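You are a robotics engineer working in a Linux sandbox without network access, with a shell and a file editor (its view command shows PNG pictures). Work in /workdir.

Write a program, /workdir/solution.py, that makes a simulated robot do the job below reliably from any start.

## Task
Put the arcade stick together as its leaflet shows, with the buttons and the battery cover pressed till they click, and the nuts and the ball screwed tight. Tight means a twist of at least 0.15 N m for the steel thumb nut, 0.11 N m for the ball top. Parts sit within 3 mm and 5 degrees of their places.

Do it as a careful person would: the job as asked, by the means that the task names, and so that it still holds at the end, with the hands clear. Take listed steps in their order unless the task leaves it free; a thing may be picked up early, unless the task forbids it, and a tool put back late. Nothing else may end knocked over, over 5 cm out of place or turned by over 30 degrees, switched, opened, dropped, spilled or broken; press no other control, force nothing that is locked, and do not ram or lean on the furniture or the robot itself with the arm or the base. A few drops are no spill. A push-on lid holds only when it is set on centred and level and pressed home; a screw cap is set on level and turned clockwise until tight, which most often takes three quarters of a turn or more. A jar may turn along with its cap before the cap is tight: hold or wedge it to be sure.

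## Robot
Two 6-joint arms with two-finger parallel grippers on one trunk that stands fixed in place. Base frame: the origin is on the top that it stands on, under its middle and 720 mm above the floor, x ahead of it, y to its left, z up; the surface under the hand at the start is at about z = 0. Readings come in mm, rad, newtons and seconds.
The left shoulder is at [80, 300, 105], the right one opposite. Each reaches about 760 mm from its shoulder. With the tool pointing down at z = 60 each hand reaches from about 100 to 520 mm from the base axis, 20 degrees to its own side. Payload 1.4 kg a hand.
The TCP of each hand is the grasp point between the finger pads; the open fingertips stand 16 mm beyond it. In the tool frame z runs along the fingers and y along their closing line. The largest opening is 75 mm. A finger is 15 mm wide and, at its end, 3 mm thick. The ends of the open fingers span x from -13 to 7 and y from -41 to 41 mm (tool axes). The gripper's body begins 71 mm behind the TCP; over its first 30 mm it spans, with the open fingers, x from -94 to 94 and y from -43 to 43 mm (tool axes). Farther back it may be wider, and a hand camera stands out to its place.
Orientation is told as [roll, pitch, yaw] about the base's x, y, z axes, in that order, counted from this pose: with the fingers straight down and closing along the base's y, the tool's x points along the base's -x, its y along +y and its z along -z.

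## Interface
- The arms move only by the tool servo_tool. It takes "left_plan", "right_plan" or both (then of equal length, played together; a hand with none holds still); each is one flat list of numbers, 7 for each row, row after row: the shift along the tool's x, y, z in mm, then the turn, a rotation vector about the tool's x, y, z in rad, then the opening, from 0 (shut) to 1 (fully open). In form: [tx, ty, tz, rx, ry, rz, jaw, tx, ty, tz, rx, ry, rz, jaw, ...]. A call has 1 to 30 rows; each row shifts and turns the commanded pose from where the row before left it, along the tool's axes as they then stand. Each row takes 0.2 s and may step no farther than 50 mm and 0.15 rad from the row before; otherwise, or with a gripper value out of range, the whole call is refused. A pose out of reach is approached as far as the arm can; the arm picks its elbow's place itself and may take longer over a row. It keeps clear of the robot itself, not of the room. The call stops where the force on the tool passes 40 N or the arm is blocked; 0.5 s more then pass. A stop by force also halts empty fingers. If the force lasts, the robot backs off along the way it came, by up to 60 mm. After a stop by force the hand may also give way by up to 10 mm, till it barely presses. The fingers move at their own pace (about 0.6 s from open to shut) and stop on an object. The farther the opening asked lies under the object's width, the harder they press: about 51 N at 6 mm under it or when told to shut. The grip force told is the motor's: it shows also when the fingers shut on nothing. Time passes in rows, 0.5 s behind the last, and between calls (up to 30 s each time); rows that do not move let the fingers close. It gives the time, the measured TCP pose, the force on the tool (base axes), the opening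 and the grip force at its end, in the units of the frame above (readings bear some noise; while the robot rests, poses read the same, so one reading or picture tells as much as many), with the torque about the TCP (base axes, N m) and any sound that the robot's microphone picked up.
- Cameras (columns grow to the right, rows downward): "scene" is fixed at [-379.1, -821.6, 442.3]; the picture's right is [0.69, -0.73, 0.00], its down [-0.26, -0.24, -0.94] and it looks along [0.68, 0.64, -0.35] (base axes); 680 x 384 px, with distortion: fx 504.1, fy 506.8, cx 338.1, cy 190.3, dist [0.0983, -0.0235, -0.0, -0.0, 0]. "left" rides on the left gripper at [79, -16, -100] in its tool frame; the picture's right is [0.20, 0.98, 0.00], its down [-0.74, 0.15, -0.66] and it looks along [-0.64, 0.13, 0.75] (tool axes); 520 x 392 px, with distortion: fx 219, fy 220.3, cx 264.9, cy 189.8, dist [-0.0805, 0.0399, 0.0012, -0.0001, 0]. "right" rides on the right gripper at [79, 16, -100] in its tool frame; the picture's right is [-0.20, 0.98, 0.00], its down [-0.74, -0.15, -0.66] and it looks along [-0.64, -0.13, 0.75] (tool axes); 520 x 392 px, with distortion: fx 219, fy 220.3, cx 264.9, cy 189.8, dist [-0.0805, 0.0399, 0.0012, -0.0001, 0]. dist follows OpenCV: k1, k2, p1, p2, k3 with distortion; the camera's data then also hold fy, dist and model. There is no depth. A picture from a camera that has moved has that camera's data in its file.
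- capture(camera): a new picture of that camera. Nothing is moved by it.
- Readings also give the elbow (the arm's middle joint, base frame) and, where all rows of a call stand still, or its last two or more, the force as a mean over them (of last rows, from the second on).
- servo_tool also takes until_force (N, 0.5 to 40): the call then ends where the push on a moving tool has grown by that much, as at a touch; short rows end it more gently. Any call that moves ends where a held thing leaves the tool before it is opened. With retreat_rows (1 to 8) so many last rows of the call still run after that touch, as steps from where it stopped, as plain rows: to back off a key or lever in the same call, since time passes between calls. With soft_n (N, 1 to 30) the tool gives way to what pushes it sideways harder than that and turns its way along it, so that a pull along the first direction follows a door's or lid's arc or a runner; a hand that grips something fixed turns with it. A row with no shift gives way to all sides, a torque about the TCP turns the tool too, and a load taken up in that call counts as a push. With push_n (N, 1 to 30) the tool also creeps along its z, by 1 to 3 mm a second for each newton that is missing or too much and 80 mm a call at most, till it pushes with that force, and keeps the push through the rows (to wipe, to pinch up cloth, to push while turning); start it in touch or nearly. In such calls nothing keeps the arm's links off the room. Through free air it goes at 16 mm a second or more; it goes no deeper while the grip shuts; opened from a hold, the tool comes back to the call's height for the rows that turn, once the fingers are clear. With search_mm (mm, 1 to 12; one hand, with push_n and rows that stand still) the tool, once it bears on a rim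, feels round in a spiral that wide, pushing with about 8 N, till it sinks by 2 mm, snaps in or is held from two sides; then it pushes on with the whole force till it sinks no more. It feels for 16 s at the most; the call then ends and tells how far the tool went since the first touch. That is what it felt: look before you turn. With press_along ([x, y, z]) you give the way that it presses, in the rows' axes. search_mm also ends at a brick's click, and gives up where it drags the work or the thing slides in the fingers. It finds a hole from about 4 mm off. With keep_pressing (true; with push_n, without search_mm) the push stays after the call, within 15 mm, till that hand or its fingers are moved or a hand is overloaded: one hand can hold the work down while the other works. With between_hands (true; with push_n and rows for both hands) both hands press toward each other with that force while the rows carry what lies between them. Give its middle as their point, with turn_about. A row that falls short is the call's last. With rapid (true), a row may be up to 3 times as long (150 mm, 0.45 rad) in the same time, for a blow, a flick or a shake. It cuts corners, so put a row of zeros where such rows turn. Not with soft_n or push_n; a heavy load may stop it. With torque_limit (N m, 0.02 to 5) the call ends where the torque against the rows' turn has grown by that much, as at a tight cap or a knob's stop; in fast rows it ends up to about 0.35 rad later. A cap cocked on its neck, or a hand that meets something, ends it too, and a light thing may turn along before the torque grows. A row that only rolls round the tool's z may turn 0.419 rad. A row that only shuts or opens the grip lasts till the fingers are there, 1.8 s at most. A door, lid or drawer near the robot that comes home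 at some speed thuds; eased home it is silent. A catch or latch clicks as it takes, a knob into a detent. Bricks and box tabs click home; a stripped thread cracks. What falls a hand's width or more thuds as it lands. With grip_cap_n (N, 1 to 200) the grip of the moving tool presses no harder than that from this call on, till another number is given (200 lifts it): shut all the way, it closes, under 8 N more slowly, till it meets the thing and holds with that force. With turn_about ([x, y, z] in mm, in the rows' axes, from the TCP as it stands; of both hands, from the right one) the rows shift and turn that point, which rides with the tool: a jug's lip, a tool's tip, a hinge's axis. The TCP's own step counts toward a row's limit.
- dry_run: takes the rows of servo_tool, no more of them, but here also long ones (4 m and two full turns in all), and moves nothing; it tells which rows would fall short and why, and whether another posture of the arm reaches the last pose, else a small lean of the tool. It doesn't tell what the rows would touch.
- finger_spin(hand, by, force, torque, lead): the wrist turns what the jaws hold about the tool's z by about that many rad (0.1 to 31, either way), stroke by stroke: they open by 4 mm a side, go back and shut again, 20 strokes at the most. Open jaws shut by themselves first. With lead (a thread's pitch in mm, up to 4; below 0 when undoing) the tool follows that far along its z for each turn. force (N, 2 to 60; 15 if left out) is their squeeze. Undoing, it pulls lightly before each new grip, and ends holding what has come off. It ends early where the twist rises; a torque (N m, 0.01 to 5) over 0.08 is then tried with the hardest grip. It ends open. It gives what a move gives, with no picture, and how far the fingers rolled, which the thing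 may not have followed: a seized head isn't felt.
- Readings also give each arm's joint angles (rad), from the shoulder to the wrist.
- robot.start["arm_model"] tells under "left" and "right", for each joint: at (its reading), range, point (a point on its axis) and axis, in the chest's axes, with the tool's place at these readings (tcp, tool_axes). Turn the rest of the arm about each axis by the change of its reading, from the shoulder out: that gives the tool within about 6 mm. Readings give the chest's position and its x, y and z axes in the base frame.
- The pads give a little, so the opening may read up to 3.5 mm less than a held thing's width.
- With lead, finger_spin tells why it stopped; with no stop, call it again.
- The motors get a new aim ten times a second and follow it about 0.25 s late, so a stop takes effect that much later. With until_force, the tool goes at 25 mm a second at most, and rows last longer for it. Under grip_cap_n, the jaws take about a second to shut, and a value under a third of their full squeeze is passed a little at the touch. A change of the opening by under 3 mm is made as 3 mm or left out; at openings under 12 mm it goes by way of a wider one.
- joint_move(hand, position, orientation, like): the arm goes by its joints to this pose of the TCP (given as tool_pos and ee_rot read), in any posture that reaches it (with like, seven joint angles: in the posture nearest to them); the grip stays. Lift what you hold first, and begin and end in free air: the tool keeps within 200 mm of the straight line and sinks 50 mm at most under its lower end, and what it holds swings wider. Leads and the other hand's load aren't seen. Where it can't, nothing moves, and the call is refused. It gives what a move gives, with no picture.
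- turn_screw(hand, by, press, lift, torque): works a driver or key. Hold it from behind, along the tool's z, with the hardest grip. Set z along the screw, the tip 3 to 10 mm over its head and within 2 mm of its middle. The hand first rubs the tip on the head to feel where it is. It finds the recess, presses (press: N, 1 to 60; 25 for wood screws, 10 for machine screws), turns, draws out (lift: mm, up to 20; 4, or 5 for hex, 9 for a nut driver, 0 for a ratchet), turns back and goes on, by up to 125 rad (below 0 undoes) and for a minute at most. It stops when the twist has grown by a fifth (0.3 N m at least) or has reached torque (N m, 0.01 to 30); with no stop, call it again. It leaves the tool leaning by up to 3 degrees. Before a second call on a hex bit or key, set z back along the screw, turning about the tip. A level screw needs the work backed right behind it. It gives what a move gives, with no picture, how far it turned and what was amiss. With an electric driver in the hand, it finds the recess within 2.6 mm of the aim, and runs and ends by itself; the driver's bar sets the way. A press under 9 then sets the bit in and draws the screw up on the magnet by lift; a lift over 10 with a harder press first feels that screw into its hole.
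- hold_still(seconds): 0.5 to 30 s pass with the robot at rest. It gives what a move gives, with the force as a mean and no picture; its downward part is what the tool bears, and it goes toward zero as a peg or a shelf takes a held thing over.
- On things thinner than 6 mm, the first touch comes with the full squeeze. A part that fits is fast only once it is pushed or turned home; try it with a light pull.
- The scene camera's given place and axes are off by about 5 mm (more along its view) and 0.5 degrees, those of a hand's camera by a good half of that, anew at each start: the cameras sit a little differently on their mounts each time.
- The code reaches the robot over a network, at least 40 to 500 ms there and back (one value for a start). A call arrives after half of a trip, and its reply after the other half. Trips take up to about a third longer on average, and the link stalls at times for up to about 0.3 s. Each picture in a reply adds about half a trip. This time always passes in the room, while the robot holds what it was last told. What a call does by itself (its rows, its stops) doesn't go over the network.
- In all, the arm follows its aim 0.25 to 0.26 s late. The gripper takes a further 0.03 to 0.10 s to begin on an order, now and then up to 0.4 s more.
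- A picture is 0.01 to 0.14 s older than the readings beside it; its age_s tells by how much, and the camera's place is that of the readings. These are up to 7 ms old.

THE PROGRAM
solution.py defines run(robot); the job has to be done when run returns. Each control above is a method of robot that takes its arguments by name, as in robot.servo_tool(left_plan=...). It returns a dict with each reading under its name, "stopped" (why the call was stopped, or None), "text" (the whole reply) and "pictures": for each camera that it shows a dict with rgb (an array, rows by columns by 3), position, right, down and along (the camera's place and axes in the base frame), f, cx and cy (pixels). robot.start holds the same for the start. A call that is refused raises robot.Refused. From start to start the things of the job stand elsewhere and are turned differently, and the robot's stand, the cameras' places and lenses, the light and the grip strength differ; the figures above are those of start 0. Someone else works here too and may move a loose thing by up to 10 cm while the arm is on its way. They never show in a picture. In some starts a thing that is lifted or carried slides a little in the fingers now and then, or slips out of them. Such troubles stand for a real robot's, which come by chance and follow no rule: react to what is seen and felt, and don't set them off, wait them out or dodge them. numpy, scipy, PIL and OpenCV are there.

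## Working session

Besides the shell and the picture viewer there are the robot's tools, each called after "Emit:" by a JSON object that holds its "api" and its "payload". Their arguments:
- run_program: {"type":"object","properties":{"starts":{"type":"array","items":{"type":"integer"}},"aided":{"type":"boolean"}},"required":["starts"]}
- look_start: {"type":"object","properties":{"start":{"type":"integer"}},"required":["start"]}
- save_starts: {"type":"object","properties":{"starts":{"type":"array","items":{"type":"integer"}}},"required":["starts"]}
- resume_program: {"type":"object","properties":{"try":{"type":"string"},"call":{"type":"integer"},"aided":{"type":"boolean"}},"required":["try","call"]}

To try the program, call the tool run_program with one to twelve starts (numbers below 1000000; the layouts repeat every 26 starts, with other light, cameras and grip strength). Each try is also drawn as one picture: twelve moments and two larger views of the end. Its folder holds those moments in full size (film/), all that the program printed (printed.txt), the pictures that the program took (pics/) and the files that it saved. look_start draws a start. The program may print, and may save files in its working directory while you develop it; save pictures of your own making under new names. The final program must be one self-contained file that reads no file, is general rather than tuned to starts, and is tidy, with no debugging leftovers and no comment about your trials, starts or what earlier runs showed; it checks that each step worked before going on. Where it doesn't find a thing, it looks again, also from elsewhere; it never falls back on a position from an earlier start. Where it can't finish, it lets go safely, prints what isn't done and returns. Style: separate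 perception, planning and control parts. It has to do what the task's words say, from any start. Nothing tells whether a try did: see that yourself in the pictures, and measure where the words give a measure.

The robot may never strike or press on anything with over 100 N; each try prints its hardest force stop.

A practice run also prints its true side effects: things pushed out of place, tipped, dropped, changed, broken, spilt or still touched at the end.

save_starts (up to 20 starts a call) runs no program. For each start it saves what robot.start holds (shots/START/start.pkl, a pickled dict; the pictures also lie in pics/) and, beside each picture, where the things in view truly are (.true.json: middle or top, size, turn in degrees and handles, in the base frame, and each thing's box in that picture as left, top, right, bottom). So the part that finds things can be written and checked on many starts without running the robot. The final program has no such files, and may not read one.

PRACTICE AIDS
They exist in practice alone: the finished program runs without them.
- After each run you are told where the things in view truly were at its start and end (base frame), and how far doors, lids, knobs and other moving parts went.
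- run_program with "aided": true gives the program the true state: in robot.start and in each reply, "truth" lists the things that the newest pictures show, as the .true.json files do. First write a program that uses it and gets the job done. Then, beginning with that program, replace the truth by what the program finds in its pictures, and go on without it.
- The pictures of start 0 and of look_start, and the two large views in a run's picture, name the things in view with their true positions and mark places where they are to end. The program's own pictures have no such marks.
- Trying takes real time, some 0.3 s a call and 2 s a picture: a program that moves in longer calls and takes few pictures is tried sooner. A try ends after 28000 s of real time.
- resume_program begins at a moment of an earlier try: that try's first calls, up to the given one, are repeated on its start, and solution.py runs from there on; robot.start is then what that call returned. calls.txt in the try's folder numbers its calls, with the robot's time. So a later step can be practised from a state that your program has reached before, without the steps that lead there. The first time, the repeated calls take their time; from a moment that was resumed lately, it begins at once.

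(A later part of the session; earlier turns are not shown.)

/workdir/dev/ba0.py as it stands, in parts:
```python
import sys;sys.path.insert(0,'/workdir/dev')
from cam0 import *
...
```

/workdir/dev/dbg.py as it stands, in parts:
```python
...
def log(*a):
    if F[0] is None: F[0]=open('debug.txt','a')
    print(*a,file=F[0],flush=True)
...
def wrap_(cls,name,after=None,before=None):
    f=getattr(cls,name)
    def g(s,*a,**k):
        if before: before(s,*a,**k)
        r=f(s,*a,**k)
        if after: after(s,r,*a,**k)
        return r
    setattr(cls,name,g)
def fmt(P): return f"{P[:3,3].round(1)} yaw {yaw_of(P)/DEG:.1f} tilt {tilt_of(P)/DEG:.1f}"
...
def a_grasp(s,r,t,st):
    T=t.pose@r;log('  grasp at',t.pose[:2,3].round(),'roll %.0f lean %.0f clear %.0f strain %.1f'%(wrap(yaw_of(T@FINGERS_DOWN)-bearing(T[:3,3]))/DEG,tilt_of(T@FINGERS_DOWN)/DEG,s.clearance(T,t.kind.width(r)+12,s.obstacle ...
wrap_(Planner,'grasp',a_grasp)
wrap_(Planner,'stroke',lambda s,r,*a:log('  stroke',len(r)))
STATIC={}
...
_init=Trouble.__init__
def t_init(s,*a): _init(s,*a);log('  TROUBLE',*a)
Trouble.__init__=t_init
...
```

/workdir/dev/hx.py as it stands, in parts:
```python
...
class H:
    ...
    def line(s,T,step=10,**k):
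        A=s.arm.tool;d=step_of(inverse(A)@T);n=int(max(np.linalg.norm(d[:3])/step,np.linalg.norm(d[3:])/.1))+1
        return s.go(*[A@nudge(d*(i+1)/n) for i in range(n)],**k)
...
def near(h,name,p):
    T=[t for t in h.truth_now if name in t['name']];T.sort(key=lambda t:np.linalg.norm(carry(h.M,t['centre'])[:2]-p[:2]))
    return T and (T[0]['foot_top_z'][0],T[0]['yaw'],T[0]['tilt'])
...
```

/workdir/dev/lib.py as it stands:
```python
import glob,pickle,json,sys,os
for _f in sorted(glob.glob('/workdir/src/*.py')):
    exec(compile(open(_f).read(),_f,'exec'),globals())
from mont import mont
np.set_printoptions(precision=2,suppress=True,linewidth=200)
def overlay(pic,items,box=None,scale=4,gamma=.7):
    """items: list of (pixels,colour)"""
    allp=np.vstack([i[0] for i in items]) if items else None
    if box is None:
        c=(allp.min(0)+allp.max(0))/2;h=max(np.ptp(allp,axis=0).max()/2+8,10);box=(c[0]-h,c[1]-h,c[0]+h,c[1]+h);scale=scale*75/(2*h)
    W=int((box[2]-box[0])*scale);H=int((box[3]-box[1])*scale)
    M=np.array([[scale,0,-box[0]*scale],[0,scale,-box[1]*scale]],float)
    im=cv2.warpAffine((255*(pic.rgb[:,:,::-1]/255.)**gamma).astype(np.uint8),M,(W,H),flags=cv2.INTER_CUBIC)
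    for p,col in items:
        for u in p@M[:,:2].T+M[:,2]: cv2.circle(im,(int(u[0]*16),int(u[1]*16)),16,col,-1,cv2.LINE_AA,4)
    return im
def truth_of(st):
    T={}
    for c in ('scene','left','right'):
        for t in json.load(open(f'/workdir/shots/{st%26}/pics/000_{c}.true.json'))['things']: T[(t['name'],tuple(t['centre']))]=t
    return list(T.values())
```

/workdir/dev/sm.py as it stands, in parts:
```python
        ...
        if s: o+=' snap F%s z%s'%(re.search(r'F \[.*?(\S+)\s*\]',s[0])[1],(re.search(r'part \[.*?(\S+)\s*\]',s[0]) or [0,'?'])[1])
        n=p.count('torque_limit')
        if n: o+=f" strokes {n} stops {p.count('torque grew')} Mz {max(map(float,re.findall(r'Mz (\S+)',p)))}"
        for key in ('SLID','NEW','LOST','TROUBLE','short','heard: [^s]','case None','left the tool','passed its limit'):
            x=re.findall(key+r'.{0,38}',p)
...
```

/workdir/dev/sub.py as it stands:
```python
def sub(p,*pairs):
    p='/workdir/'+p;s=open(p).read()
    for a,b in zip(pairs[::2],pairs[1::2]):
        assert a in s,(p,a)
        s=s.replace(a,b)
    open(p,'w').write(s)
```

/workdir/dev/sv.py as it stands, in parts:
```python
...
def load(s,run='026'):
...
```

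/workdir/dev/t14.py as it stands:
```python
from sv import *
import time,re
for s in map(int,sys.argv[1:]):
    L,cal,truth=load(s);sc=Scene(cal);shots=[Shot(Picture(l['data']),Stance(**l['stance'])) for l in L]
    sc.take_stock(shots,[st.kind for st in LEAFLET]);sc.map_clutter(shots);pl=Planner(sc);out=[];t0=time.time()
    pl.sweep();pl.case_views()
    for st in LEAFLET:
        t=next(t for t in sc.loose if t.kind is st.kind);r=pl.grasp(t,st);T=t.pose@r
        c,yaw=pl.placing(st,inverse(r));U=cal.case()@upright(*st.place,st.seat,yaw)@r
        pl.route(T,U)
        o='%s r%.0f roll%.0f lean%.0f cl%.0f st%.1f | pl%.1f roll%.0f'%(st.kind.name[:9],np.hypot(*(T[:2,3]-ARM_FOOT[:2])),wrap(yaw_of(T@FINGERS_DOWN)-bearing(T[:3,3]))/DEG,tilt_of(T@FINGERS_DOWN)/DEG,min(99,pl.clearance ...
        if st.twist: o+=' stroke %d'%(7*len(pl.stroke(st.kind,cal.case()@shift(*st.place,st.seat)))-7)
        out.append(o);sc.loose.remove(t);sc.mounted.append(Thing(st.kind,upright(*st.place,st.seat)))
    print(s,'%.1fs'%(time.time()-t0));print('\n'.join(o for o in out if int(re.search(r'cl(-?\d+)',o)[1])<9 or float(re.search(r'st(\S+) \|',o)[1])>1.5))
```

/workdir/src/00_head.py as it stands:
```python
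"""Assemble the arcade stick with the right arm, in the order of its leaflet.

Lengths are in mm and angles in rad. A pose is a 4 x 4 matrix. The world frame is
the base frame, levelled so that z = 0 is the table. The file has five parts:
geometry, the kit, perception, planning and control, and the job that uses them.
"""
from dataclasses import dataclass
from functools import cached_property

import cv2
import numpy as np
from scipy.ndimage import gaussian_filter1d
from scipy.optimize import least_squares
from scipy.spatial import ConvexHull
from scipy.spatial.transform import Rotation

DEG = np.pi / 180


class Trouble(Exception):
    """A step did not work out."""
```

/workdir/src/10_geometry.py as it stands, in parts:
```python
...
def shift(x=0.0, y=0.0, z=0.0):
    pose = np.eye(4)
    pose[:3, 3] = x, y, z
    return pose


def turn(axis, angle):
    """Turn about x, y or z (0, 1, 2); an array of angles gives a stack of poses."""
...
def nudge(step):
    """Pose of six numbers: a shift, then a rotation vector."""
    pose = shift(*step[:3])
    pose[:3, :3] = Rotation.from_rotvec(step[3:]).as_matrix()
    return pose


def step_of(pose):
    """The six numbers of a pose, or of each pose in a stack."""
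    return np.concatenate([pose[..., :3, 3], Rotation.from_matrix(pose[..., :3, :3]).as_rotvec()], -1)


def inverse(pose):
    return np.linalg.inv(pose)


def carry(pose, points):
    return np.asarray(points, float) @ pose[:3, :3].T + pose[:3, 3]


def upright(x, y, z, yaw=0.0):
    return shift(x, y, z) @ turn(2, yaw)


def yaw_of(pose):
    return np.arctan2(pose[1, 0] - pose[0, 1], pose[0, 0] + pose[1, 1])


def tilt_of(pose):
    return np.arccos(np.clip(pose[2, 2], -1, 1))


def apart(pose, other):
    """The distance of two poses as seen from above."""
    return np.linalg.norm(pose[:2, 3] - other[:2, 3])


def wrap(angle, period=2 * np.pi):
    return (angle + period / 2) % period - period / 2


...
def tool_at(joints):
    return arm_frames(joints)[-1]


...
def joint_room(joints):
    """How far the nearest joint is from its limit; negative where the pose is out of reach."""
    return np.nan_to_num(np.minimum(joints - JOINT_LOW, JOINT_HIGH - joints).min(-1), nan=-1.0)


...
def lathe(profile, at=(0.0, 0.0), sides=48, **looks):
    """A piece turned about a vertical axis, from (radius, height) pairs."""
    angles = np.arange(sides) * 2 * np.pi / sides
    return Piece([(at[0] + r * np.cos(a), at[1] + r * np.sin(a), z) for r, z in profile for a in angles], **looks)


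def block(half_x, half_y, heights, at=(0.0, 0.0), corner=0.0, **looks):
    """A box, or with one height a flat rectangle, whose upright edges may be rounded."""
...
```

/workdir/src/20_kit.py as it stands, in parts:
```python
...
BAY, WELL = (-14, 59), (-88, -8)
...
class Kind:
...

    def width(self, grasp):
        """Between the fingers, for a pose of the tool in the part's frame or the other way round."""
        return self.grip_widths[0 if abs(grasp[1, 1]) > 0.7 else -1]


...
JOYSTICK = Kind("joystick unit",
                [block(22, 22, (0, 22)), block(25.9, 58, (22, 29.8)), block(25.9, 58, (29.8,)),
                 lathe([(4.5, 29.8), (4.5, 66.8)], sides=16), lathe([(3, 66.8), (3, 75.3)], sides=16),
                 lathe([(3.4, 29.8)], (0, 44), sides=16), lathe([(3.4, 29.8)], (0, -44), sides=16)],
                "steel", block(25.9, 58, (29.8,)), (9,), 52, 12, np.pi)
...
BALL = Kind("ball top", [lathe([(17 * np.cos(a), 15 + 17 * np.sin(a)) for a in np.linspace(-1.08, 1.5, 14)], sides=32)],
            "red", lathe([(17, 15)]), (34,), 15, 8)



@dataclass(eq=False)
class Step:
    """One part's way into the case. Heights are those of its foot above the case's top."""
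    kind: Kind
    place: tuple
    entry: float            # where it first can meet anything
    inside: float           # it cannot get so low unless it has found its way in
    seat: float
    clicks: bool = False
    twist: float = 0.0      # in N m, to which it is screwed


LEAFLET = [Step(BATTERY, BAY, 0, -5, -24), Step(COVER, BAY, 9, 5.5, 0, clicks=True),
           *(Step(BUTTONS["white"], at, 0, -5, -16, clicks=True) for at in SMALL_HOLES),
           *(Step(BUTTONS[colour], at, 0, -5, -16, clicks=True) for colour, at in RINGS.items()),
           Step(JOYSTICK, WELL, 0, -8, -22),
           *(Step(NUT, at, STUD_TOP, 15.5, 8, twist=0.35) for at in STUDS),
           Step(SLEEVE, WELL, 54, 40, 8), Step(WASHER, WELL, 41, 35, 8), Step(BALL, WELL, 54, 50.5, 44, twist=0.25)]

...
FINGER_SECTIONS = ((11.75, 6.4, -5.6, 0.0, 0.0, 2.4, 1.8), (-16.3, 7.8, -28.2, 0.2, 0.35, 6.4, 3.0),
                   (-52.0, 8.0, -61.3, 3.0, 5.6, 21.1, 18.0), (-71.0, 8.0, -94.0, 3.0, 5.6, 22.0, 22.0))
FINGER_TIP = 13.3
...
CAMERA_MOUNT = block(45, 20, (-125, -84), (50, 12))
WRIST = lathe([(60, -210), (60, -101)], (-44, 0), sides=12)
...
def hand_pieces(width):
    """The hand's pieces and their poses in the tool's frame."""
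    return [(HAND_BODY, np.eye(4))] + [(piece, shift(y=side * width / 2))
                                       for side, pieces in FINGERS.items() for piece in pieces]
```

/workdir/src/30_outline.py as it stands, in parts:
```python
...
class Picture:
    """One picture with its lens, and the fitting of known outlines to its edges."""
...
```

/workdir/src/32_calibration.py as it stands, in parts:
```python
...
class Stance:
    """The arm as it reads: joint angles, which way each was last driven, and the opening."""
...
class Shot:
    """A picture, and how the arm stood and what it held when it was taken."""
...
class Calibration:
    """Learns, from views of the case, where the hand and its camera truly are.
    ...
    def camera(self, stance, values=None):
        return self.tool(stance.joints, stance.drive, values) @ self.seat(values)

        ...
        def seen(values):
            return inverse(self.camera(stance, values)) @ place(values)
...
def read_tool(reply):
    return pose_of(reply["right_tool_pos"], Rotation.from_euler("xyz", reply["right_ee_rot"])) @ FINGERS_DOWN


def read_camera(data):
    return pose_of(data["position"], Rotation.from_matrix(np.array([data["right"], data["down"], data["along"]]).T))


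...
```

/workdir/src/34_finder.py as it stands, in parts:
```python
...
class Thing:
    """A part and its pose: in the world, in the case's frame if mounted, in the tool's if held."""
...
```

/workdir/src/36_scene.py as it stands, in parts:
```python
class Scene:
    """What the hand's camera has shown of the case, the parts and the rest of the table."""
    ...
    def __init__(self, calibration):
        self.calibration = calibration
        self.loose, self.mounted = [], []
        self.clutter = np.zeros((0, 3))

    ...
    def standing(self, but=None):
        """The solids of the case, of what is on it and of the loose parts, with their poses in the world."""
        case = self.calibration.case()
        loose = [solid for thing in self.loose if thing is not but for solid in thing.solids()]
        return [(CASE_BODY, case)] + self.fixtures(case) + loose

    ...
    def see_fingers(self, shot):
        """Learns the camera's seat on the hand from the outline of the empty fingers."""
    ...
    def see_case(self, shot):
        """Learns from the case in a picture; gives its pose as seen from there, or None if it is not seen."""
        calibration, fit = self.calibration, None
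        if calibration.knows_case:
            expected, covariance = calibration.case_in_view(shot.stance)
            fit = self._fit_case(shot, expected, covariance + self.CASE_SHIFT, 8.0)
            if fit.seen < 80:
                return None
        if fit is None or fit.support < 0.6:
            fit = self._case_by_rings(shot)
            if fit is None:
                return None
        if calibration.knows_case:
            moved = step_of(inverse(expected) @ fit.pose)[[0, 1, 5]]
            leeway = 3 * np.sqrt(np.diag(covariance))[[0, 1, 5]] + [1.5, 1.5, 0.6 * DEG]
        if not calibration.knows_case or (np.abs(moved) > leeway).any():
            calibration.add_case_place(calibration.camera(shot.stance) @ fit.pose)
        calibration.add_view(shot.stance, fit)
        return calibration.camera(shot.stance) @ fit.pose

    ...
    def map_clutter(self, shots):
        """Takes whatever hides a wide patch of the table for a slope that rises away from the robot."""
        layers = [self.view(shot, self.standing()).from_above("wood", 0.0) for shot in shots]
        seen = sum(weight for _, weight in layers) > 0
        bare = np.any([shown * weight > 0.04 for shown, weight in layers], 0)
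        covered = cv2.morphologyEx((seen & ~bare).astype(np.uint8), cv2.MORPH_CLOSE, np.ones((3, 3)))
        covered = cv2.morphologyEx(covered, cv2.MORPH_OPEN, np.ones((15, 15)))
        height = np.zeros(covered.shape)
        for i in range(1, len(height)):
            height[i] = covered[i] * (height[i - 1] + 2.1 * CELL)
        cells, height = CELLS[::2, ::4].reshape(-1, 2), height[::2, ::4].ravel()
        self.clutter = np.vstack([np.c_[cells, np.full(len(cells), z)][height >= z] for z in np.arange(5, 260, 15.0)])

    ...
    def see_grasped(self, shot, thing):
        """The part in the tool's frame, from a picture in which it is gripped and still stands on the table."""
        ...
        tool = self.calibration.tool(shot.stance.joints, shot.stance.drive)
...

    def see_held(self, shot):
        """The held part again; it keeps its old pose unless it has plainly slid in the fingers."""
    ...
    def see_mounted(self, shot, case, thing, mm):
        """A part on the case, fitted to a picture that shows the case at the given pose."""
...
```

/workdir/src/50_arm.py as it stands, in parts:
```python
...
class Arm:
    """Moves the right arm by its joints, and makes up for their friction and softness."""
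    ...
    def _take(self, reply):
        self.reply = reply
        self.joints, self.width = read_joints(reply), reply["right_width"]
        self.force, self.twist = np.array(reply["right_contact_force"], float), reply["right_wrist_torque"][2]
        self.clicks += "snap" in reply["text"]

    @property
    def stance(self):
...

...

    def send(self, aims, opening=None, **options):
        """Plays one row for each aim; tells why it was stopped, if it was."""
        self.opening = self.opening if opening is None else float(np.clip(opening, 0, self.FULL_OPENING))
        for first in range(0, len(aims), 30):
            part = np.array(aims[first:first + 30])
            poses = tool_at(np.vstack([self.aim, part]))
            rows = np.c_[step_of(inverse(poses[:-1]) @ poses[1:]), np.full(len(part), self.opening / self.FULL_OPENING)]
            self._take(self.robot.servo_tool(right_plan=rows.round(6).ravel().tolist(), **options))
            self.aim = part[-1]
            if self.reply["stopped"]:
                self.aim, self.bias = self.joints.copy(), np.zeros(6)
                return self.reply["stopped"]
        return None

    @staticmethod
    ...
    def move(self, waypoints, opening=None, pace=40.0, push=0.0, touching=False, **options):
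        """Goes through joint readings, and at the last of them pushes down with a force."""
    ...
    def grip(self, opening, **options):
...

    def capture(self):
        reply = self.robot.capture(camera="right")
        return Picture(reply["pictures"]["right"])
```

```bash
cd /workdir && cp -r src tmp/src_027 && cat > src/40_planner.py <<'EOF'


# ======================================================================== planning

TRAVEL_HEIGHT = 148.0
SPARE_OPENING = 12.0
STRAIGHT_ELBOW = np.arctan2(FOREARM[1], FOREARM[0])
NEAR_FOOT = 235.0
ARM_BASE = np.vstack([*(block(45, 100, (0, z), ARM_FOOT[:2]).lid for z in (30, 60)),
                      *(lathe([(48, z)], ARM_FOOT[:2], sides=24).points for z in range(70, 165, 15))])

# The sweep over the table: bearing from the arm's foot (degrees), distance, and the hand's roll (degrees).
SWEEP = ((-28, 170, -62), (-15, 300, -55), (-22, 330, 10), (-30, 230, 25), (10, 200, 0),
         (12, 325, 0), (40, 345, -20), (45, 320, 40), (58, 240, -35), (56, 225, 40))
# Views of the case: x and y from its middle, height, the hand's yaw and lean (degrees), and the opening.
CASE_VIEWS = ((-20, 90, 150, -40, 0, 75), (-50, -40, 165, 20, 0, 75), (-10, -110, 160, 70, 0, 0),
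              (50, -10, 120, 100, 0, 40), (10, 0, 125, 0, 0, 0), (-30, -10, 130, 0, 25, 75),
              (-20, 10, 110, 20, 15, 0), (50, -10, 120, -70, 0, 75))


def bearing(tool):
    return np.arctan2(tool[1, 3] - ARM_FOOT[1], tool[0, 3] - ARM_FOOT[0])


def reach(tool):
    return apart(tool, shift(*ARM_FOOT))


def outward(tool, by):
    return shift(by * np.cos(bearing(tool)), by * np.sin(bearing(tool))) @ tool


def hand_pose(point, yaw, lean=0.0):
    """The tool at a point with the fingers down, leaned about their closing line toward the camera."""
    return upright(*point, yaw) @ turn(1, -lean) @ FINGERS_DOWN


def grasp_pose(kind, yaw, lean=0.0):
    """The tool in a part's frame. However it leans, its fingertips end at the same height."""
    depth = (kind.grip_depth - FINGER_SECTIONS[0][1] * abs(np.sin(lean))) / np.cos(lean)
    return hand_pose((0, 0, kind.grip_height), yaw, lean) @ shift(z=depth - FINGER_TIP)


def shortfall(value, wanted, scale):
    return (max(0.0, wanted - value) / scale) ** 2


class Planner:
    """Chooses poses of the tool that the arm reaches with ease and that keep the hand off other things."""

    def __init__(self, scene, arm):
        self.scene, self.calibration, self.arm = scene, scene.calibration, arm

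    # ------------------------------------------------------------------ judging a pose

    def strain(self, tool):
        """Grows toward the joints' limits and a straight elbow; infinite out of reach."""
        joints = self.calibration.joints(tool)
        room, bend = joint_room(joints), joints[2] - STRAIGHT_ELBOW
        return np.inf if room < 0.04 or bend < 0.25 else shortfall(room, 0.2, 0.1) + shortfall(bend, 0.9, 0.2)

    def obstacles(self, near, but=None):
        """Points on all that stands round a place."""
        points = np.vstack([self.scene.clutter, *(carry(pose, piece.lid) for piece, pose in self.scene.standing(but))])
        return points[np.linalg.norm(points[:, :2] - near[:2, 3], axis=1) < 240]

    @staticmethod
    def clearance(tool, opening, obstacles):
        """How near the hand comes to anything that stands higher than its fingertips."""
        points = obstacles[obstacles[:, 2] > carry(tool, [0, 0, FINGER_TIP])[2] - 1]
        pieces = hand_pieces(opening) + [(CAMERA_MOUNT, np.eye(4)), (WRIST, np.eye(4))]
        return min(piece.distance(carry(inverse(tool @ pose), points)).min(initial=np.inf) for piece, pose in pieces)

    def foot_room(self, tool):
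        """About how near the hand comes to its own arm's foot."""
        return self.clearance(tool, 50, ARM_BASE) if reach(tool) < NEAR_FOOT + 40 else np.inf

    def cost(self, tool, rise, opening, obstacles):
        """Of working at a pose, which the tool must reach straight down from so much higher."""
        strain = max(self.strain(tool), self.strain(shift(z=rise) @ tool))
        clearance = self.clearance(tool, opening, obstacles) if strain < np.inf else -np.inf
        if clearance < -3:
            return np.inf
        roll = wrap(yaw_of(tool @ FINGERS_DOWN) - bearing(tool))
        return strain + 0.2 * roll ** 2 + shortfall(clearance, 14, 3.5) + shortfall(self.foot_room(tool), 20, 12)

    def cheapest(self, options, opening=lambda tool: None, depth=0.0):
        """Of (cost, pose) pairs, the best pose that the robot lets the tool reach and press so far down from."""
        for cost, tool in sorted(options, key=lambda option: option[0]):
            if cost == np.inf:
                break
            if reach(tool) > NEAR_FOOT:
                return tool
            poses = self.route(self.arm.tool, tool) + [shift(z=-depth) @ outward(tool, -4)]
            joints = [self.calibration.joints(pose) for pose in poses]
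            if min(map(joint_room, joints)) > 0 and self.arm.may_pass(joints, opening(tool)):
                return tool
        raise Trouble("the hand finds no way to a place")

    # ------------------------------------------------------------------ getting about

    def raised(self, tool, height):
        """The tool at another height, leaned back as far as the arm needs; near its foot it may stay lower."""
        frame, room = upright(*tool[:3, 3], bearing(tool)), min(10.0, self.foot_room(tool)) - 2
        for z in np.arange(height, min(tool[2, 3], height - 45), -10):
            poses = (shift(z=z - tool[2, 3]) @ frame @ turn(1, -lean) @ inverse(frame) @ tool
                     for lean in np.arange(0, 50, 2) * DEG)
            pose = next((pose for pose in poses if self.strain(pose) < np.inf), None)
            if pose is not None and self.foot_room(pose) > room:
                return pose
        return tool

    def route(self, start, goal):
        """Straight up, across at a safe height and well away from the arm's foot, and straight down."""
        def column(tool):
            heights = [*np.arange(tool[2, 3] + 20, TRAVEL_HEIGHT - 10, 30), max(TRAVEL_HEIGHT, tool[2, 3])]
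            poses = [self.raised(tool, height) for height in heights]
            if across and reach(tool) < NEAR_FOOT - 35:
                poses.append(self.raised(outward(poses[-1], NEAR_FOOT - 25 - reach(tool)), heights[-1]))
            return poses
        across = apart(start, goal) > 25 or abs(wrap(yaw_of(start @ FINGERS_DOWN) - yaw_of(goal @ FINGERS_DOWN))) > 0.4
        return column(start) + column(goal)[::-1] + [goal]

    def sweep(self):
        poses = [hand_pose((upright(*ARM_FOOT[:2], 0, swing * DEG) @ [distance, 0, 155, 1])[:3], (swing + roll) * DEG)
                 for swing, distance, roll in SWEEP]
        return [self.raised(pose, pose[2, 3]) for pose in poses]

    def case_views(self):
        middle = self.calibration.case()[:2, 3]
        return [(self.raised(hand_pose((*middle + (x, y), z), yaw * DEG, lean * DEG), z), opening)
                for x, y, z, yaw, lean, opening in CASE_VIEWS]

    # ------------------------------------------------------------------ handling parts

    def _placings(self, step, held):
        case, kind = self.calibration.case(), step.kind
        obstacles = self.obstacles(case @ shift(*step.place))
        tools = [case @ upright(*step.place, step.seat, yaw) @ inverse(held)
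                 for yaw in np.arange(0, 2 * np.pi - 0.01, kind.period or 15 * DEG)]
        return [(self.cost(tool, step.entry - step.seat + 12, kind.width(inverse(held)) + 10, obstacles), tool)
                for tool in tools]

    def placing(self, step, held):
        """The part's best yaw on the case; held is its pose in the tool's frame."""
        tool = self.cheapest(self._placings(step, held), depth=22.0 if step.clicks else 8.0)
        return yaw_of(inverse(self.calibration.case()) @ tool @ held)

    def grasp(self, thing, step):
        """The best pose of the tool in a part's frame, for taking it up and for setting it in.

        A box that cannot be taken square is taken askew, which only does to move it elsewhere."""
        @cache
        def placing_cost(yaw, lean):
            return min(cost for cost, _ in self._placings(step, inverse(grasp_pose(kind, yaw, lean))))
        kind, obstacles, options = thing.kind, self.obstacles(thing.pose, thing), []
        for lean, yaw in product(np.arange(-32, 41, 8) * DEG, np.arange(0, 360, 15) * DEG):
            grasp = grasp_pose(kind, yaw, lean)
            skew, opening = kind.skew(grasp), kind.width(grasp) + SPARE_OPENING
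            if skew < 35 * DEG and opening < Arm.FULL_OPENING:
                cost = self.cost(thing.pose @ grasp, kind.rise + 10, opening, obstacles)
                if cost < np.inf:
                    cost += 25 + 10 * skew if skew else placing_cost(yaw if kind.period else 0.0, lean)
                    options.append((cost + (lean / 0.3) ** 2 + 1.5 * (opening > 62), thing.pose @ grasp))
        back = inverse(thing.pose)
        return back @ self.cheapest(options, lambda tool: kind.width(back @ tool) + SPARE_OPENING)

    def parking(self, held):
        """The best pose of the tool for setting the held part down on a bare patch of the table."""
        here, opening, options = self.arm.tool, held.kind.width(inverse(held.pose)) + SPARE_OPENING, []
        for spot in (shift(*at) for at in self.scene.bare):
            obstacles = self.obstacles(spot)
            room = np.linalg.norm(obstacles[:, :2] - spot[:2, 3], axis=1).min(initial=np.inf) - held.kind.radius
            if room > 8 and 200 < reach(spot) < 430:
                extra = shortfall(room, 35, 12) + apart(spot, here) / 150
                tools = [spot @ turn(2, yaw) @ inverse(held.pose) for yaw in np.arange(0, 360, 60) * DEG]
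                options += [(self.cost(tool, 20, opening, obstacles) + extra, tool) for tool in tools]
        return self.cheapest(options)

    def stroke(self, kind, seat):
        """The widest turn that the hand can make round a screwed part: its middle pose, and half its angle."""
        obstacles, runs, pitch = self.obstacles(seat), [[]], 3.5 * DEG
        for roll in np.arange(126 * DEG, -127 * DEG, -pitch):
            tool = shift(*seat[:3, 3]) @ grasp_pose(kind, bearing(seat) + roll)
            if (self.strain(tool) < 1.5 and self.foot_room(tool) > 15
                    and self.clearance(tool, kind.width(tool) + 8, obstacles) > 4):
                runs[-1].append(tool)
            else:
                runs.append([])
        run = max(runs, key=len)
        if len(run) < 15:
            raise Trouble(f"there is no room to turn the {kind.name}")
        return run[len(run) // 2], (len(run) - 1) // 2 * pitch
EOF
cat > /tmp/e2.py <<'EOF'
import sys;sys.path.insert(0,'/workdir/dev')
from sub import sub
sub('src/00_head.py','from functools import cached_property\n','from functools import cache, cached_property\nfrom itertools import product\n')
sub('src/20_kit.py','''    def width(self, grasp):
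        """Between the fingers, for a pose of the tool in the part's frame or the other way round."""
        return self.grip_widths[0 if abs(grasp[1, 1]) > 0.7 else -1]
''','''    def skew(self, grasp):
        """How far a box is from lying square between the fingers, for a pose of the tool in its frame."""
        angle = abs(wrap(np.arctan2(grasp[0, 1], grasp[1, 1]), np.pi / 2))
        return angle if len(self.grip_widths) > 1 and angle > 10 * DEG else 0.0

    def width(self, grasp):
        """Between the fingers."""
        skew = self.skew(grasp)
        return self.grip_widths[0 if abs(grasp[1, 1]) > 0.7 else -1] / np.cos(skew) + 14 * np.tan(skew)
''','''"red", lathe([(17, 15)]), (34,), 15, 8)


''','''"red", lathe([(17, 15)]), (34,), 15, 8)

''',
'''    twist: float = 0.0      # in N m, to which it is screwed
''','''    turns: float = 0.0      # the length of its thread
''','8, twist=0.35)','8, turns=6)','44, twist=0.25)','44, turns=3)')
sub('src/36_scene.py','self.clutter = np.zeros((0, 3))','self.clutter, self.bare = np.zeros((0, 3)), []',
'if fit.seen < 80:','if fit.seen < 40:',
'''"""Takes whatever hides a wide patch of the table for a slope that rises away from the robot."""''',
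'''"""Notes bare patches of the table, and takes what hides a wide one for a slope that rises away from the arm."""''',
'''        covered = cv2.morphologyEx((seen & ~bare)''','''        roomy = cv2.blur(bare.astype(np.float32), (21, 21)) > 0.97
        self.bare = list(CELLS[::8, ::8][roomy[::8, ::8]])
        covered = cv2.morphologyEx((seen & ~bare)''')
sub('src/50_arm.py','''        self.clicks += "snap" in reply["text"]
''','''        self._listen(reply)

    def _listen(self, reply):
        self.clicks += "snap" in reply["text"]
        return reply
''','''    def send(self, aims, opening=None, **options):
        """Plays one row for each aim; tells why it was stopped, if it was."""
        self.opening = self.opening if opening is None else float(np.clip(opening, 0, self.FULL_OPENING))
        for first in range(0, len(aims), 30):
            part = np.array(aims[first:first + 30])
            poses = tool_at(np.vstack([self.aim, part]))
            rows = np.c_[step_of(inverse(poses[:-1]) @ poses[1:]), np.full(len(part), self.opening / self.FULL_OPENING)]
            self._take(self.robot.servo_tool(right_plan=rows.round(6).ravel().tolist(), **options))
            self.aim = part[-1]
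            if self.reply["stopped"]:
                self.aim, self.bias = self.joints.copy(), np.zeros(6)
                return self.reply["stopped"]
        return None
''','''    def _plan(self, aims):
        poses = tool_at(np.vstack([self.aim, *aims]))
        rows = np.c_[step_of(inverse(poses[:-1]) @ poses[1:]), np.full(len(aims), self.opening / self.FULL_OPENING)]
        return rows.round(6).ravel().tolist()

    def send(self, aims, opening=None, **options):
        """Plays one row for each aim; tells why it was stopped, if it was."""
        self.opening = self.opening if opening is None else float(np.clip(opening, 0, self.FULL_OPENING))
        for first in range(0, len(aims), 30):
            part = aims[first:first + 30]
            self._take(self.robot.servo_tool(right_plan=self._plan(part), **options))
            self.aim = part[-1]
            stopped = self.reply["stopped"] or ("out of reach" if "out of reach" in self.reply["text"] else None)
            if stopped:
                self.aim, self.bias = self.joints.copy(), np.zeros(6)
                return stopped
        return None

    def may_pass(self, waypoints, opening=None):
        """Asks the robot whether the arm keeps clear of itself; it judges by the opening as that stands."""
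        if opening is not None and abs(opening - self.opening) > 3:
            self.grip(opening)
        aims = [self.aim]
        for goal in waypoints:
            aims += list(np.linspace(aims[-1], goal + self.bias, int(np.abs(goal - aims[-1]).max() / 0.6) + 2)[1:])
        return "fall short" not in self.robot.dry_run(right_plan=self._plan(aims[1:][-30:]))["text"]
''','''        reply = self.robot.capture(camera="right")
        return Picture(reply["pictures"]["right"])''','''        return Picture(self._listen(self.robot.capture(camera="right"))["pictures"]["right"])''')
EOF
python /tmp/e2.py
cat > src/55_hand.py <<'EOF'


class Hand:
    """Takes the tool through poses of the world, and feels what it meets."""
    SQUEEZE = 40.0
    TIGHT = 0.32    # N m; about twice what the task asks, since the joints' friction shows in the reading

    def __init__(self, arm, planner):
        self.arm, self.planner, self.held = arm, planner, None

    def shoot(self):
        return Shot(self.arm.capture(), self.arm.stance, self.held)

    def go(self, poses, **options):
        """Tells whether the move was ended by the torque limit."""
        joints = [self.arm.calibration.joints(pose) for pose in poses]
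        if min(map(joint_room, joints)) < 0:
            raise Trouble("a place is out of reach")
        return self._check(self.arm.move(joints, **options))

    def _check(self, stopped):
        if self.held and ("left the tool" in (stopped or "") or self.arm.width < 0.5 * self.held.kind.grip_widths[0]):
            name, self.held = self.held.kind.name, None
            raise Trouble(f"the {name} slipped out of the fingers")
        if stopped and "torque" not in stopped:
            raise Trouble(f"the arm was stopped ({stopped})")
        return bool(stopped)

    def travel(self, goal, **options):
        self.go(self.planner.route(self.arm.tool, goal), **options)

    def glide(self, goal, pace=12.0, **options):
        """Goes along a straight line."""
        start = self.arm.tool
        step = step_of(inverse(start) @ goal)
        parts = int(max(np.linalg.norm(step[:3]) / 12, np.linalg.norm(step[3:]) / 0.12)) + 1
        self.go([start @ nudge(step * (i + 1) / parts) for i in range(parts)], pace=pace, **options)

    def rise(self, by, **options):
        self.go([self.planner.raised(self.arm.tool, self.arm.tool[2, 3] + by * share) for share in (0.3, 0.6, 1.0)],
                pace=12.0, **options)

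    def miss(self, goal):
        """How far the fingertips are beside and above where they should be."""
        x, y, z = carry(self.arm.tool, [0, 0, FINGER_TIP]) - carry(goal, [0, 0, FINGER_TIP])
        return np.hypot(x, y), z

    def settle(self, goal, beside, above, tries=4, **options):
        """Goes to a pose, and again till the fingertips are that near to it."""
        self.glide(goal, 8.0, **options)
        for _ in range(tries):
            if (np.abs(self.miss(goal)) < (beside, above)).all():
                break
            self.glide(goal, 3.0)

    def shut(self, kind, grasp, squeeze=SQUEEZE):
        """Tells whether the fingers met something as wide as that part."""
        self.arm.grip(0, grip_cap_n=squeeze)
        return -3.5 - 25 * kind.skew(grasp) < self.arm.width - kind.width(grasp) < 1.5 + 8 * kind.skew(grasp)

    def let_go(self, margin=10.0):
        """Takes the load off the part and opens."""
        self.held = None
        self.arm.move([self.arm.joints], touching=True)
        self.arm.grip(self.arm.width + margin)

    def feel_in(self, inside):
        """Lowers the held part to just under a pose; tells whether it got there."""
        self.glide(shift(z=-4.5) @ inside, 4.0, touching=True)
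        return self.miss(inside)[1] < 0

    def press(self, force):
        self._check(self.arm.move([self.arm.joints], push=force))

    def rolled(self, middle):
        return step_of(inverse(middle) @ self.arm.tool)[5]

    def roll(self, middle, angle, **options):
        """Turns about the axis of a pose, till the tool stands so far clockwise of it."""
        now = self.rolled(middle)
        return self.go([middle @ turn(2, a) for a in np.linspace(now, angle, int(abs(angle - now) / 0.13) + 2)[1:]],
                       **options)

    def turn_till_tight(self, kind, middle, half, most):
        """Screws a part down stroke by stroke, and then in small steps till it is tight; gives the turns made."""
        drag, turned, stiff = [0.05], 0.0, False
        while turned < 2 * np.pi * most:
            self.roll(shift(z=1) @ middle, -half)
            self.settle(middle @ turn(2, -half), 1.5, 1.2, 2)
            if not self.shut(kind, middle, 200.0 if stiff else 25.0):
                raise Trouble(f"the {kind.name} is not on its thread")
            if stiff:
                for angle in np.arange(4, 46, 3.5) * DEG:
                    self.go([middle @ turn(2, angle - half)], touching=True)
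                    if self.arm.twist - np.median(drag) > self.TIGHT:
                        self.let_go(8.0)
                        return turned / (2 * np.pi)
                stiff = False
            else:
                stiff = self.roll(shift(z=-1) @ middle, half, touching=True, torque_limit=0.12)
                drag += [] if stiff else [self.arm.twist]
            turned += self.rolled(middle) + half
            self.let_go(8.0)
        raise Trouble(f"the {kind.name} does not get tight")
EOF
cat > src/60_job.py <<'EOF'


# ========================================================================= the job

# Where a part is tried, in turn, round the place at which its hole is seen.
PECKS = [shift(radius * np.cos(angle), radius * np.sin(angle))
         for radius, angles in ((0.0, (0, 0)), (1.2, (0, 180, 60, 240, 120, 300)), (2.4, (30, 210, 90, 270, 150, 330)))
         for angle in np.array(angles) * DEG]


class Assembly:
    """Works through the leaflet, and checks each step before the next."""

    def __init__(self, robot):
        start = robot.start
        self.calibration = Calibration(inverse(read_tool(start)) @ read_camera(start["pictures"]["right"]))
        self.scene = Scene(self.calibration)
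        self.arm = Arm(robot, self.calibration)
        self.planner = Planner(self.scene, self.arm)
        self.hand = Hand(self.arm, self.planner)
        self.todo = list(LEAFLET)

    def work(self):
        self.survey()
        while self.todo:
            self.mount(self.todo[0])
            self.todo.pop(0)

    # ------------------------------------------------------------------ looking

    def look_from(self, poses, opening=None):
        """A picture from the end of a way, or from as far as the arm gets along it."""
        with suppress(Trouble):
            self.hand.go(poses, opening=opening)
        return self.hand.shoot()

    def look_round(self):
        """Pictures from the poses of the sweep, the nearest first."""
        poses = self.planner.sweep()
        while poses:
            pose = poses.pop(np.argmin([apart(pose, self.arm.tool) for pose in poses]))
            self.hand.travel(pose, opening=0)
            yield self.hand.shoot()

    def take_stock(self, shots):
        kinds = [step.kind for step in self.todo]
        self.scene.take_stock(shots, kinds[1:] if self.hand.held else kinds)

    def survey(self):
        """Finds the case, calibrates the hand on it, and finds the parts and the clutter round them."""
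        self.hand.go([self.planner.raised(self.arm.tool, 180), self.planner.raised(hand_pose((280, -350, 0), 0), 180)])
        shots = [self.look_from([pose], 0) for pose in self.planner.sweep()]
        for shot in [shot for shot in shots if self.scene.see_case(shot) is None]:
            self.scene.see_case(shot)
        if not self.calibration.knows_case:
            raise Trouble("the case is not in sight")
        for pose, opening in self.planner.case_views():
            shots.append(self.look_from([pose], opening))
            self.scene.see_fingers(shots[-1])
            self.scene.see_case(shots[-1])
        self.take_stock(shots)
        self.scene.map_clutter(shots)

    def locate(self, kind):
        """A loose part of this kind; if none is known, the table is searched."""
        shots, search = [], self.look_round()
        while not any(thing.kind is kind for thing in self.scene.loose):
            shots.append(next(search, None))
            if shots[-1] is None:
                raise Trouble(f"no {kind.name} stands on the table")
            self.scene.see_case(shots[-1])
            self.take_stock(shots[-3:])
        return next(thing for thing in self.scene.loose if thing.kind is kind)

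    def stays(self, thing):
        """Looks at a part again, and tells whether it is still where it was."""
        was = thing.pose
        self.take_stock([self.hand.shoot()])
        return thing in self.scene.loose and apart(thing.pose, was) < 6

    def sight_slot(self, step, must_see=False):
        """A step's place on the case's top, and the held part, as they are seen from here."""
        shot, was = self.hand.shoot(), self.calibration.case()
        case = self.scene.see_case(shot)
        if case is None and must_see and all(self.scene.see_case(shot) is None for shot in self.look_round()):
            raise Trouble("the case is not in sight")
        if apart(self.calibration.case() @ shift(*step.place), was @ shift(*step.place)) > 6:
            raise Trouble("the case has moved")
        self.hand.held = self.scene.see_held(shot)
        case = self.calibration.case() if case is None else case
        slot = case @ shift(*step.place)
        joystick = next((thing for thing in self.scene.mounted if thing.kind is JOYSTICK), None)
        if joystick and step.place == WELL:
            slot = case @ shift(*self.scene.see_mounted(shot, case, joystick, 1.0).pose[:2, 3])
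        return upright(*slot[:3, 3], yaw_of(slot))

    # ------------------------------------------------------------------ the steps

    def mount(self, step):
        """Does one step of the leaflet; after a mishap it tries again, with a fresh grip every other time."""
        for attempt in range(6):
            try:
                if self.hand.held and attempt % 2 == 0:
                    self.set_down()
                if not self.hand.held:
                    self.pick(step)
                seat = self.insert(step)
                break
            except Trouble as trouble:
                print(f"Trying again: {trouble}.")
        else:
            raise Trouble(f"the {step.kind.name} could not be set in")
        if step.turns:
            self.screw(step, seat)
        else:
            self.hand.let_go()
        self.hand.rise(step.kind.rise + 12)
        self.scene.mounted.append(Thing(step.kind, upright(*step.place, step.seat)))

    def pick(self, step):
        kind, hand = step.kind, self.hand
        for _ in range(8):
            thing = self.locate(kind)
            grasp = self.planner.grasp(thing, step)
            hand.travel(self.planner.raised(thing.pose @ grasp, TRAVEL_HEIGHT), opening=kind.width(grasp) + SPARE_OPENING)
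            if not self.stays(thing):
                continue
            grasp = self.planner.grasp(thing, step)
            hand.travel(shift(z=kind.rise + 10) @ thing.pose @ grasp, opening=kind.width(grasp) + SPARE_OPENING)
            if self.stays(thing) and self.take(thing, grasp):
                if not kind.skew(inverse(hand.held.pose)) and not kind.skew(grasp):
                    return
                self.set_down()
        raise Trouble(f"the {kind.name} could not be picked up")

    def take(self, thing, grasp):
        """Comes down on a part from just above it, grips and lifts it; tells whether that worked."""
        kind, hand = thing.kind, self.hand
        hand.settle(shift(z=kind.rise + 3) @ thing.pose @ grasp, 1.8, 2.5)
        for higher in (0.0, 1.3):
            goal = shift(z=higher) @ thing.pose @ grasp
            hand.settle(goal, 1.5, 0.9, 3)
            if hand.miss(goal)[1] < 3 and hand.shut(kind, grasp):
                hand.held = self.scene.see_grasped(hand.shoot(), thing)
                self.scene.loose.remove(thing)
                self.scene.bare.append(thing.pose[:2, 3])
                hand.rise(15)
                return True
            self.arm.grip(kind.width(grasp) + SPARE_OPENING)
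        hand.rise(kind.rise + 10)
        return False

    def set_down(self):
        """Puts the held part on a bare patch of the table."""
        hand, held = self.hand, self.hand.held
        spot = self.planner.parking(held)
        hand.travel(shift(z=10) @ spot)
        hand.glide(shift(z=-3) @ spot, 4.0, touching=True)
        pose = self.arm.tool @ held.pose
        self.scene.loose.insert(0, Thing(held.kind, upright(*pose[:2, 3], 0, yaw_of(pose))))
        hand.let_go()
        hand.rise(held.kind.rise + 12)

    def insert(self, step):
        """Sets the held part in and presses it home; gives the pose of its seat in the world."""
        hand = self.hand
        yaw = self.planner.placing(step, hand.held.pose)
        slot = self.calibration.case() @ shift(*step.place)

        def tool(height):
            return slot @ upright(0, 0, height, yaw) @ inverse(hand.held.pose)
        hand.travel(self.planner.raised(tool(step.entry + 20), max(TRAVEL_HEIGHT, tool(step.entry + 20)[2, 3])))
        slot = self.sight_slot(step, must_see=True)
        hand.travel(tool(step.entry + 10))
        for peck in PECKS:
            slot = self.sight_slot(step) @ peck
            hand.settle(tool(step.entry + 4), 0.8, 2.0)
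            clicks = self.arm.clicks
            if hand.feel_in(tool(step.inside)):
                break
            hand.glide(tool(step.entry + 10))
        else:
            raise Trouble(f"the {step.kind.name} does not go in")
        slot = shift(*(self.arm.tool @ hand.held.pose)[:2, 3] - slot[:2, 3]) @ slot
        if step.turns:
            return slot @ shift(z=step.seat)
        hand.glide(tool(step.seat), 6.0, touching=True)
        for force in (10, 16, 22, 28, 33) if step.clicks else (5, 10):
            hand.press(force)
            if self.arm.clicks > clicks if step.clicks else hand.miss(tool(step.seat))[1] < 2:
                return slot @ shift(z=step.seat)
        raise Trouble(f"the {step.kind.name} does not go home")

    def screw(self, step, seat):
        self.hand.press(4)
        self.hand.let_go(8.0)
        turns = self.hand.turn_till_tight(step.kind, *self.planner.stroke(step.kind, seat), step.turns + 4)
        if turns < 0.6 * step.turns:
            raise Trouble(f"the {step.kind.name} jams on its thread")

    def retire(self):
        """Sets down what the hand still holds, and takes the hand clear of the work."""
        with suppress(Trouble):
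            if self.hand.held:
                self.set_down()
        with suppress(Trouble):
            if not self.hand.held and self.arm.width > self.arm.opening + 2:
                self.hand.let_go()
            self.hand.travel(self.planner.raised(hand_pose((280, -380, 0), 0), 170))


def run(robot):
    assembly = Assembly(robot)
    try:
        assembly.work()
        print("The arcade stick is put together.")
    except (Trouble, robot.Refused) as trouble:
        print(f"Stopped: {trouble}. Not done: {', '.join(step.kind.name for step in assembly.todo)}.")
    assembly.retire()
EOF
sed -i 's/^from dataclasses import dataclass/from contextlib import suppress\nfrom dataclasses import dataclass/' src/00_head.py
```

```text
(no output)
```

```bash
cd /workdir && cat > /tmp/e3.py <<'EOF'
import sys;sys.path.insert(0,'/workdir/dev')
from sub import sub
sub('dev/dbg.py','bearing(T[:3,3]))/DEG,tilt_of(T@FINGERS_DOWN)/DEG,s.clearance(T,t.kind.width(r)+12,s.obstacles(t.pose,t)),s.strain(T)))',
"bearing(T))/DEG,np.arcsin(r[2,0])/DEG*-1,s.clearance(T,t.kind.width(r)+12,s.obstacles(t.pose,t)),s.strain(T)),'r %.0f foot %.0f skew %.0f'%(reach(T),s.foot_room(T),t.kind.skew(r)/DEG))",
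"lambda s,r,*a:log('  stroke',len(r)))","""lambda s,r,*a:log('  stroke %.0f'%(2*r[1]/DEG)))
wrap_(Arm,'may_pass',lambda s,r,w,o=None:log('  may_pass',r,'#%d'%N[0],'r %.0f'%reach(tool_at(w[-1])),o))
wrap_(Hand,'turn_till_tight',lambda s,r,*a:log('  turns %.1f'%r))
wrap_(Assembly,'set_down',lambda s,r:log('  SETDOWN',fmt(s.scene.loose[0].pose)))""",
"def t_init(s,*a): _init(s,*a);log('  TROUBLE',*a)","""def tell_truth(j):
    for cam in ('scene','right'):
        T=j.arm.robot.r.capture(camera=cam).get('truth') or [];N[0]+=1
        log('  TRUTH',cam,[(t['name'],t['centre'],t['foot_top_z'],t['yaw'],t['tilt']) for t in T if j.todo[0].kind.name.split()[0] in t['name']+' thumb'*('nut' in t['name']) or 'case' in t['name']])
        if cam=='right': SH.append(dict(n=N[0],stance=j.arm.stance.__dict__,held=None,values=j.calibration.values.copy(),truth=T,step=len(LEAFLET)-len(j.todo)))
def t_init(s,*a):
    _init(s,*a);log('  TROUBLE',*a)
    if A[0] and A[0].todo and re.search('slipped|stands|thread|tight|go in|go home|case',a[0]): tell_truth(A[0])
_mount=Assembly.mount
GO_ON=[True];LAST=[15]
def mount_on(s,st):
    if LEAFLET.index(st)>LAST[0]: return
    try: _mount(s,st)
    except Trouble as t:
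        log('  GAVEUP',t);print('GAVEUP',t)
        if st.kind is JOYSTICK or not GO_ON[0]: raise
        if s.hand.held: s.set_down()
Assembly.mount=mount_on""")
sub('dev/sm.py',"for key in ('SLID',","for key in ('GAVEUP','SETDOWN','may_pass False','SLID',",
"""        n=p.count('torque_limit')""","""        o+=''.join(' turns'+x for x in re.findall(r'  turns (\\S+)',p))
        n=p.count('torque_limit')""")
open('/workdir/dev/t14.py','w').write('''from sv import *
import time,re
class FA:
    tool=hand_pose((280,-300,150),0)
    def may_pass(s,w,o): s.n+=1;return pl.foot_room(cal.tool(w[-1]))>0
for s in map(int,sys.argv[1:]):
    L,cal,truth=load(s);sc=Scene(cal);shots=[Shot(Picture(l['data']),Stance(**l['stance'])) for l in L]
    sc.take_stock(shots,[st.kind for st in LEAFLET]);sc.map_clutter(shots);fa=FA();pl=Planner(sc,fa);out=[];t0=time.time()
    print('sweep z',[round(p[2,3]) for p in pl.sweep()],[round(p[2,3]) for p,_ in pl.case_views()],'bare',len(sc.bare))
    for st in LEAFLET:
        fa.n=0;t1=time.time();t=next(t for t in sc.loose if t.kind is st.kind);r=pl.grasp(t,st);T=t.pose@r;t1=time.time()-t1
        yaw=pl.placing(st,inverse(r));U=cal.case()@upright(*st.place,st.seat,yaw)@r
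        R=pl.route(T,U)
        o='%s t%.1f n%d r%.0f roll%.0f lean%.0f skew%.0f cl%.0f st%.1f foot%.0f| roll%.0f foot%.0f'%(st.kind.name[:9],t1,fa.n,reach(T),wrap(yaw_of(T@FINGERS_DOWN)-bearing(T))/DEG,-np.arcsin(r[2,0])/DEG,t.kind.skew(r)/DEG,min(99,pl.clearance(T,t.kind.width(r)+12,pl.obstacles(t.pose,t))),pl.strain(T),pl.foot_room(T),wrap(yaw_of(U@FINGERS_DOWN)-bearing(U))/DEG,pl.foot_room(U))
        if st.turns: o+=' stroke %d'%(2*pl.stroke(st.kind,cal.case()@shift(*st.place,st.seat))[1]/DEG)
        if st.kind in (COVER,JOYSTICK): t1=time.time();o+=' park %s %.1fs'%(pl.parking(Thing(st.kind,inverse(r)))[:2,3].round(),time.time()-t1)
        if reach(T)<200: o+=str([round(p[2,3]) for p in R])
        out.append(o);sc.loose.remove(t);sc.mounted.append(Thing(st.kind,upright(*st.place,st.seat)))
    print(s,'%.1fs'%(time.time()-t0));print('\\n'.join(o for o in out if ' n0' not in o or 'park' in o or 'stroke' in o))
''')
EOF
python /tmp/e3.py; export OMP_NUM_THREADS=1; (python dev/t14.py 1 6 > tmp/a.txt 2>&1 &  python dev/t14.py 12 13 > tmp/b.txt 2>&1; wait); cat tmp/a.txt tmp/b.txt
```

```text
sweep z [155, 155, 155, 155, 155, 155, 155, 155, 155, 155] [150, 165, 160, 120, 125, 130, 110, 120] bare 326
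Traceback (most recent call last):
  File "/workdir/dev/t14.py", line 11, in <module>
    fa.n=0;t1=time.time();t=next(t for t in sc.loose if t.kind is st.kind);r=pl.grasp(t,st);T=t.pose@r;t1=time.time()-t1
                                                                             ~~~~~~~~^^^^^^
  File "/workdir/src/40_planner.py", line 166, in grasp
    return back @ self.cheapest(options, lambda tool: kind.width(back @ tool) + SPARE_OPENING)
                  ~~~~~~~~~~~~~^^^^^^^^^^^^^^^^^^^^^^^^^^^^^^^^^^^^^^^^^^^^^^^^^^^^^^^^^^^^^^^
  File "/workdir/src/40_planner.py", line 98, in cheapest
    raise Trouble("the hand finds no way to a place")
lib.Trouble: the hand finds no way to a place
sweep z [155, 155, 155, 155, 155, 155, 155, 155, 155, 155] [150, 165, 160, 120, 125, 130, 110, 120] bare 352
Traceback (most recent call last):
  File "/workdir/dev/t14.py", line 12, in <module>
    yaw=pl.placing(st,inverse(r));U=cal.case()@upright(*st.place,st.seat,yaw)@r
  File "/workdir/src/40_planner.py", line 146, in placing
    tool = self.cheapest(self._placings(step, held), depth=22.0 if step.clicks else 8.0)
  File "/workdir/src/40_planner.py", line 98, in cheapest
    raise Trouble("the hand finds no way to a place")
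lib.Trouble: the hand finds no way to a place
```

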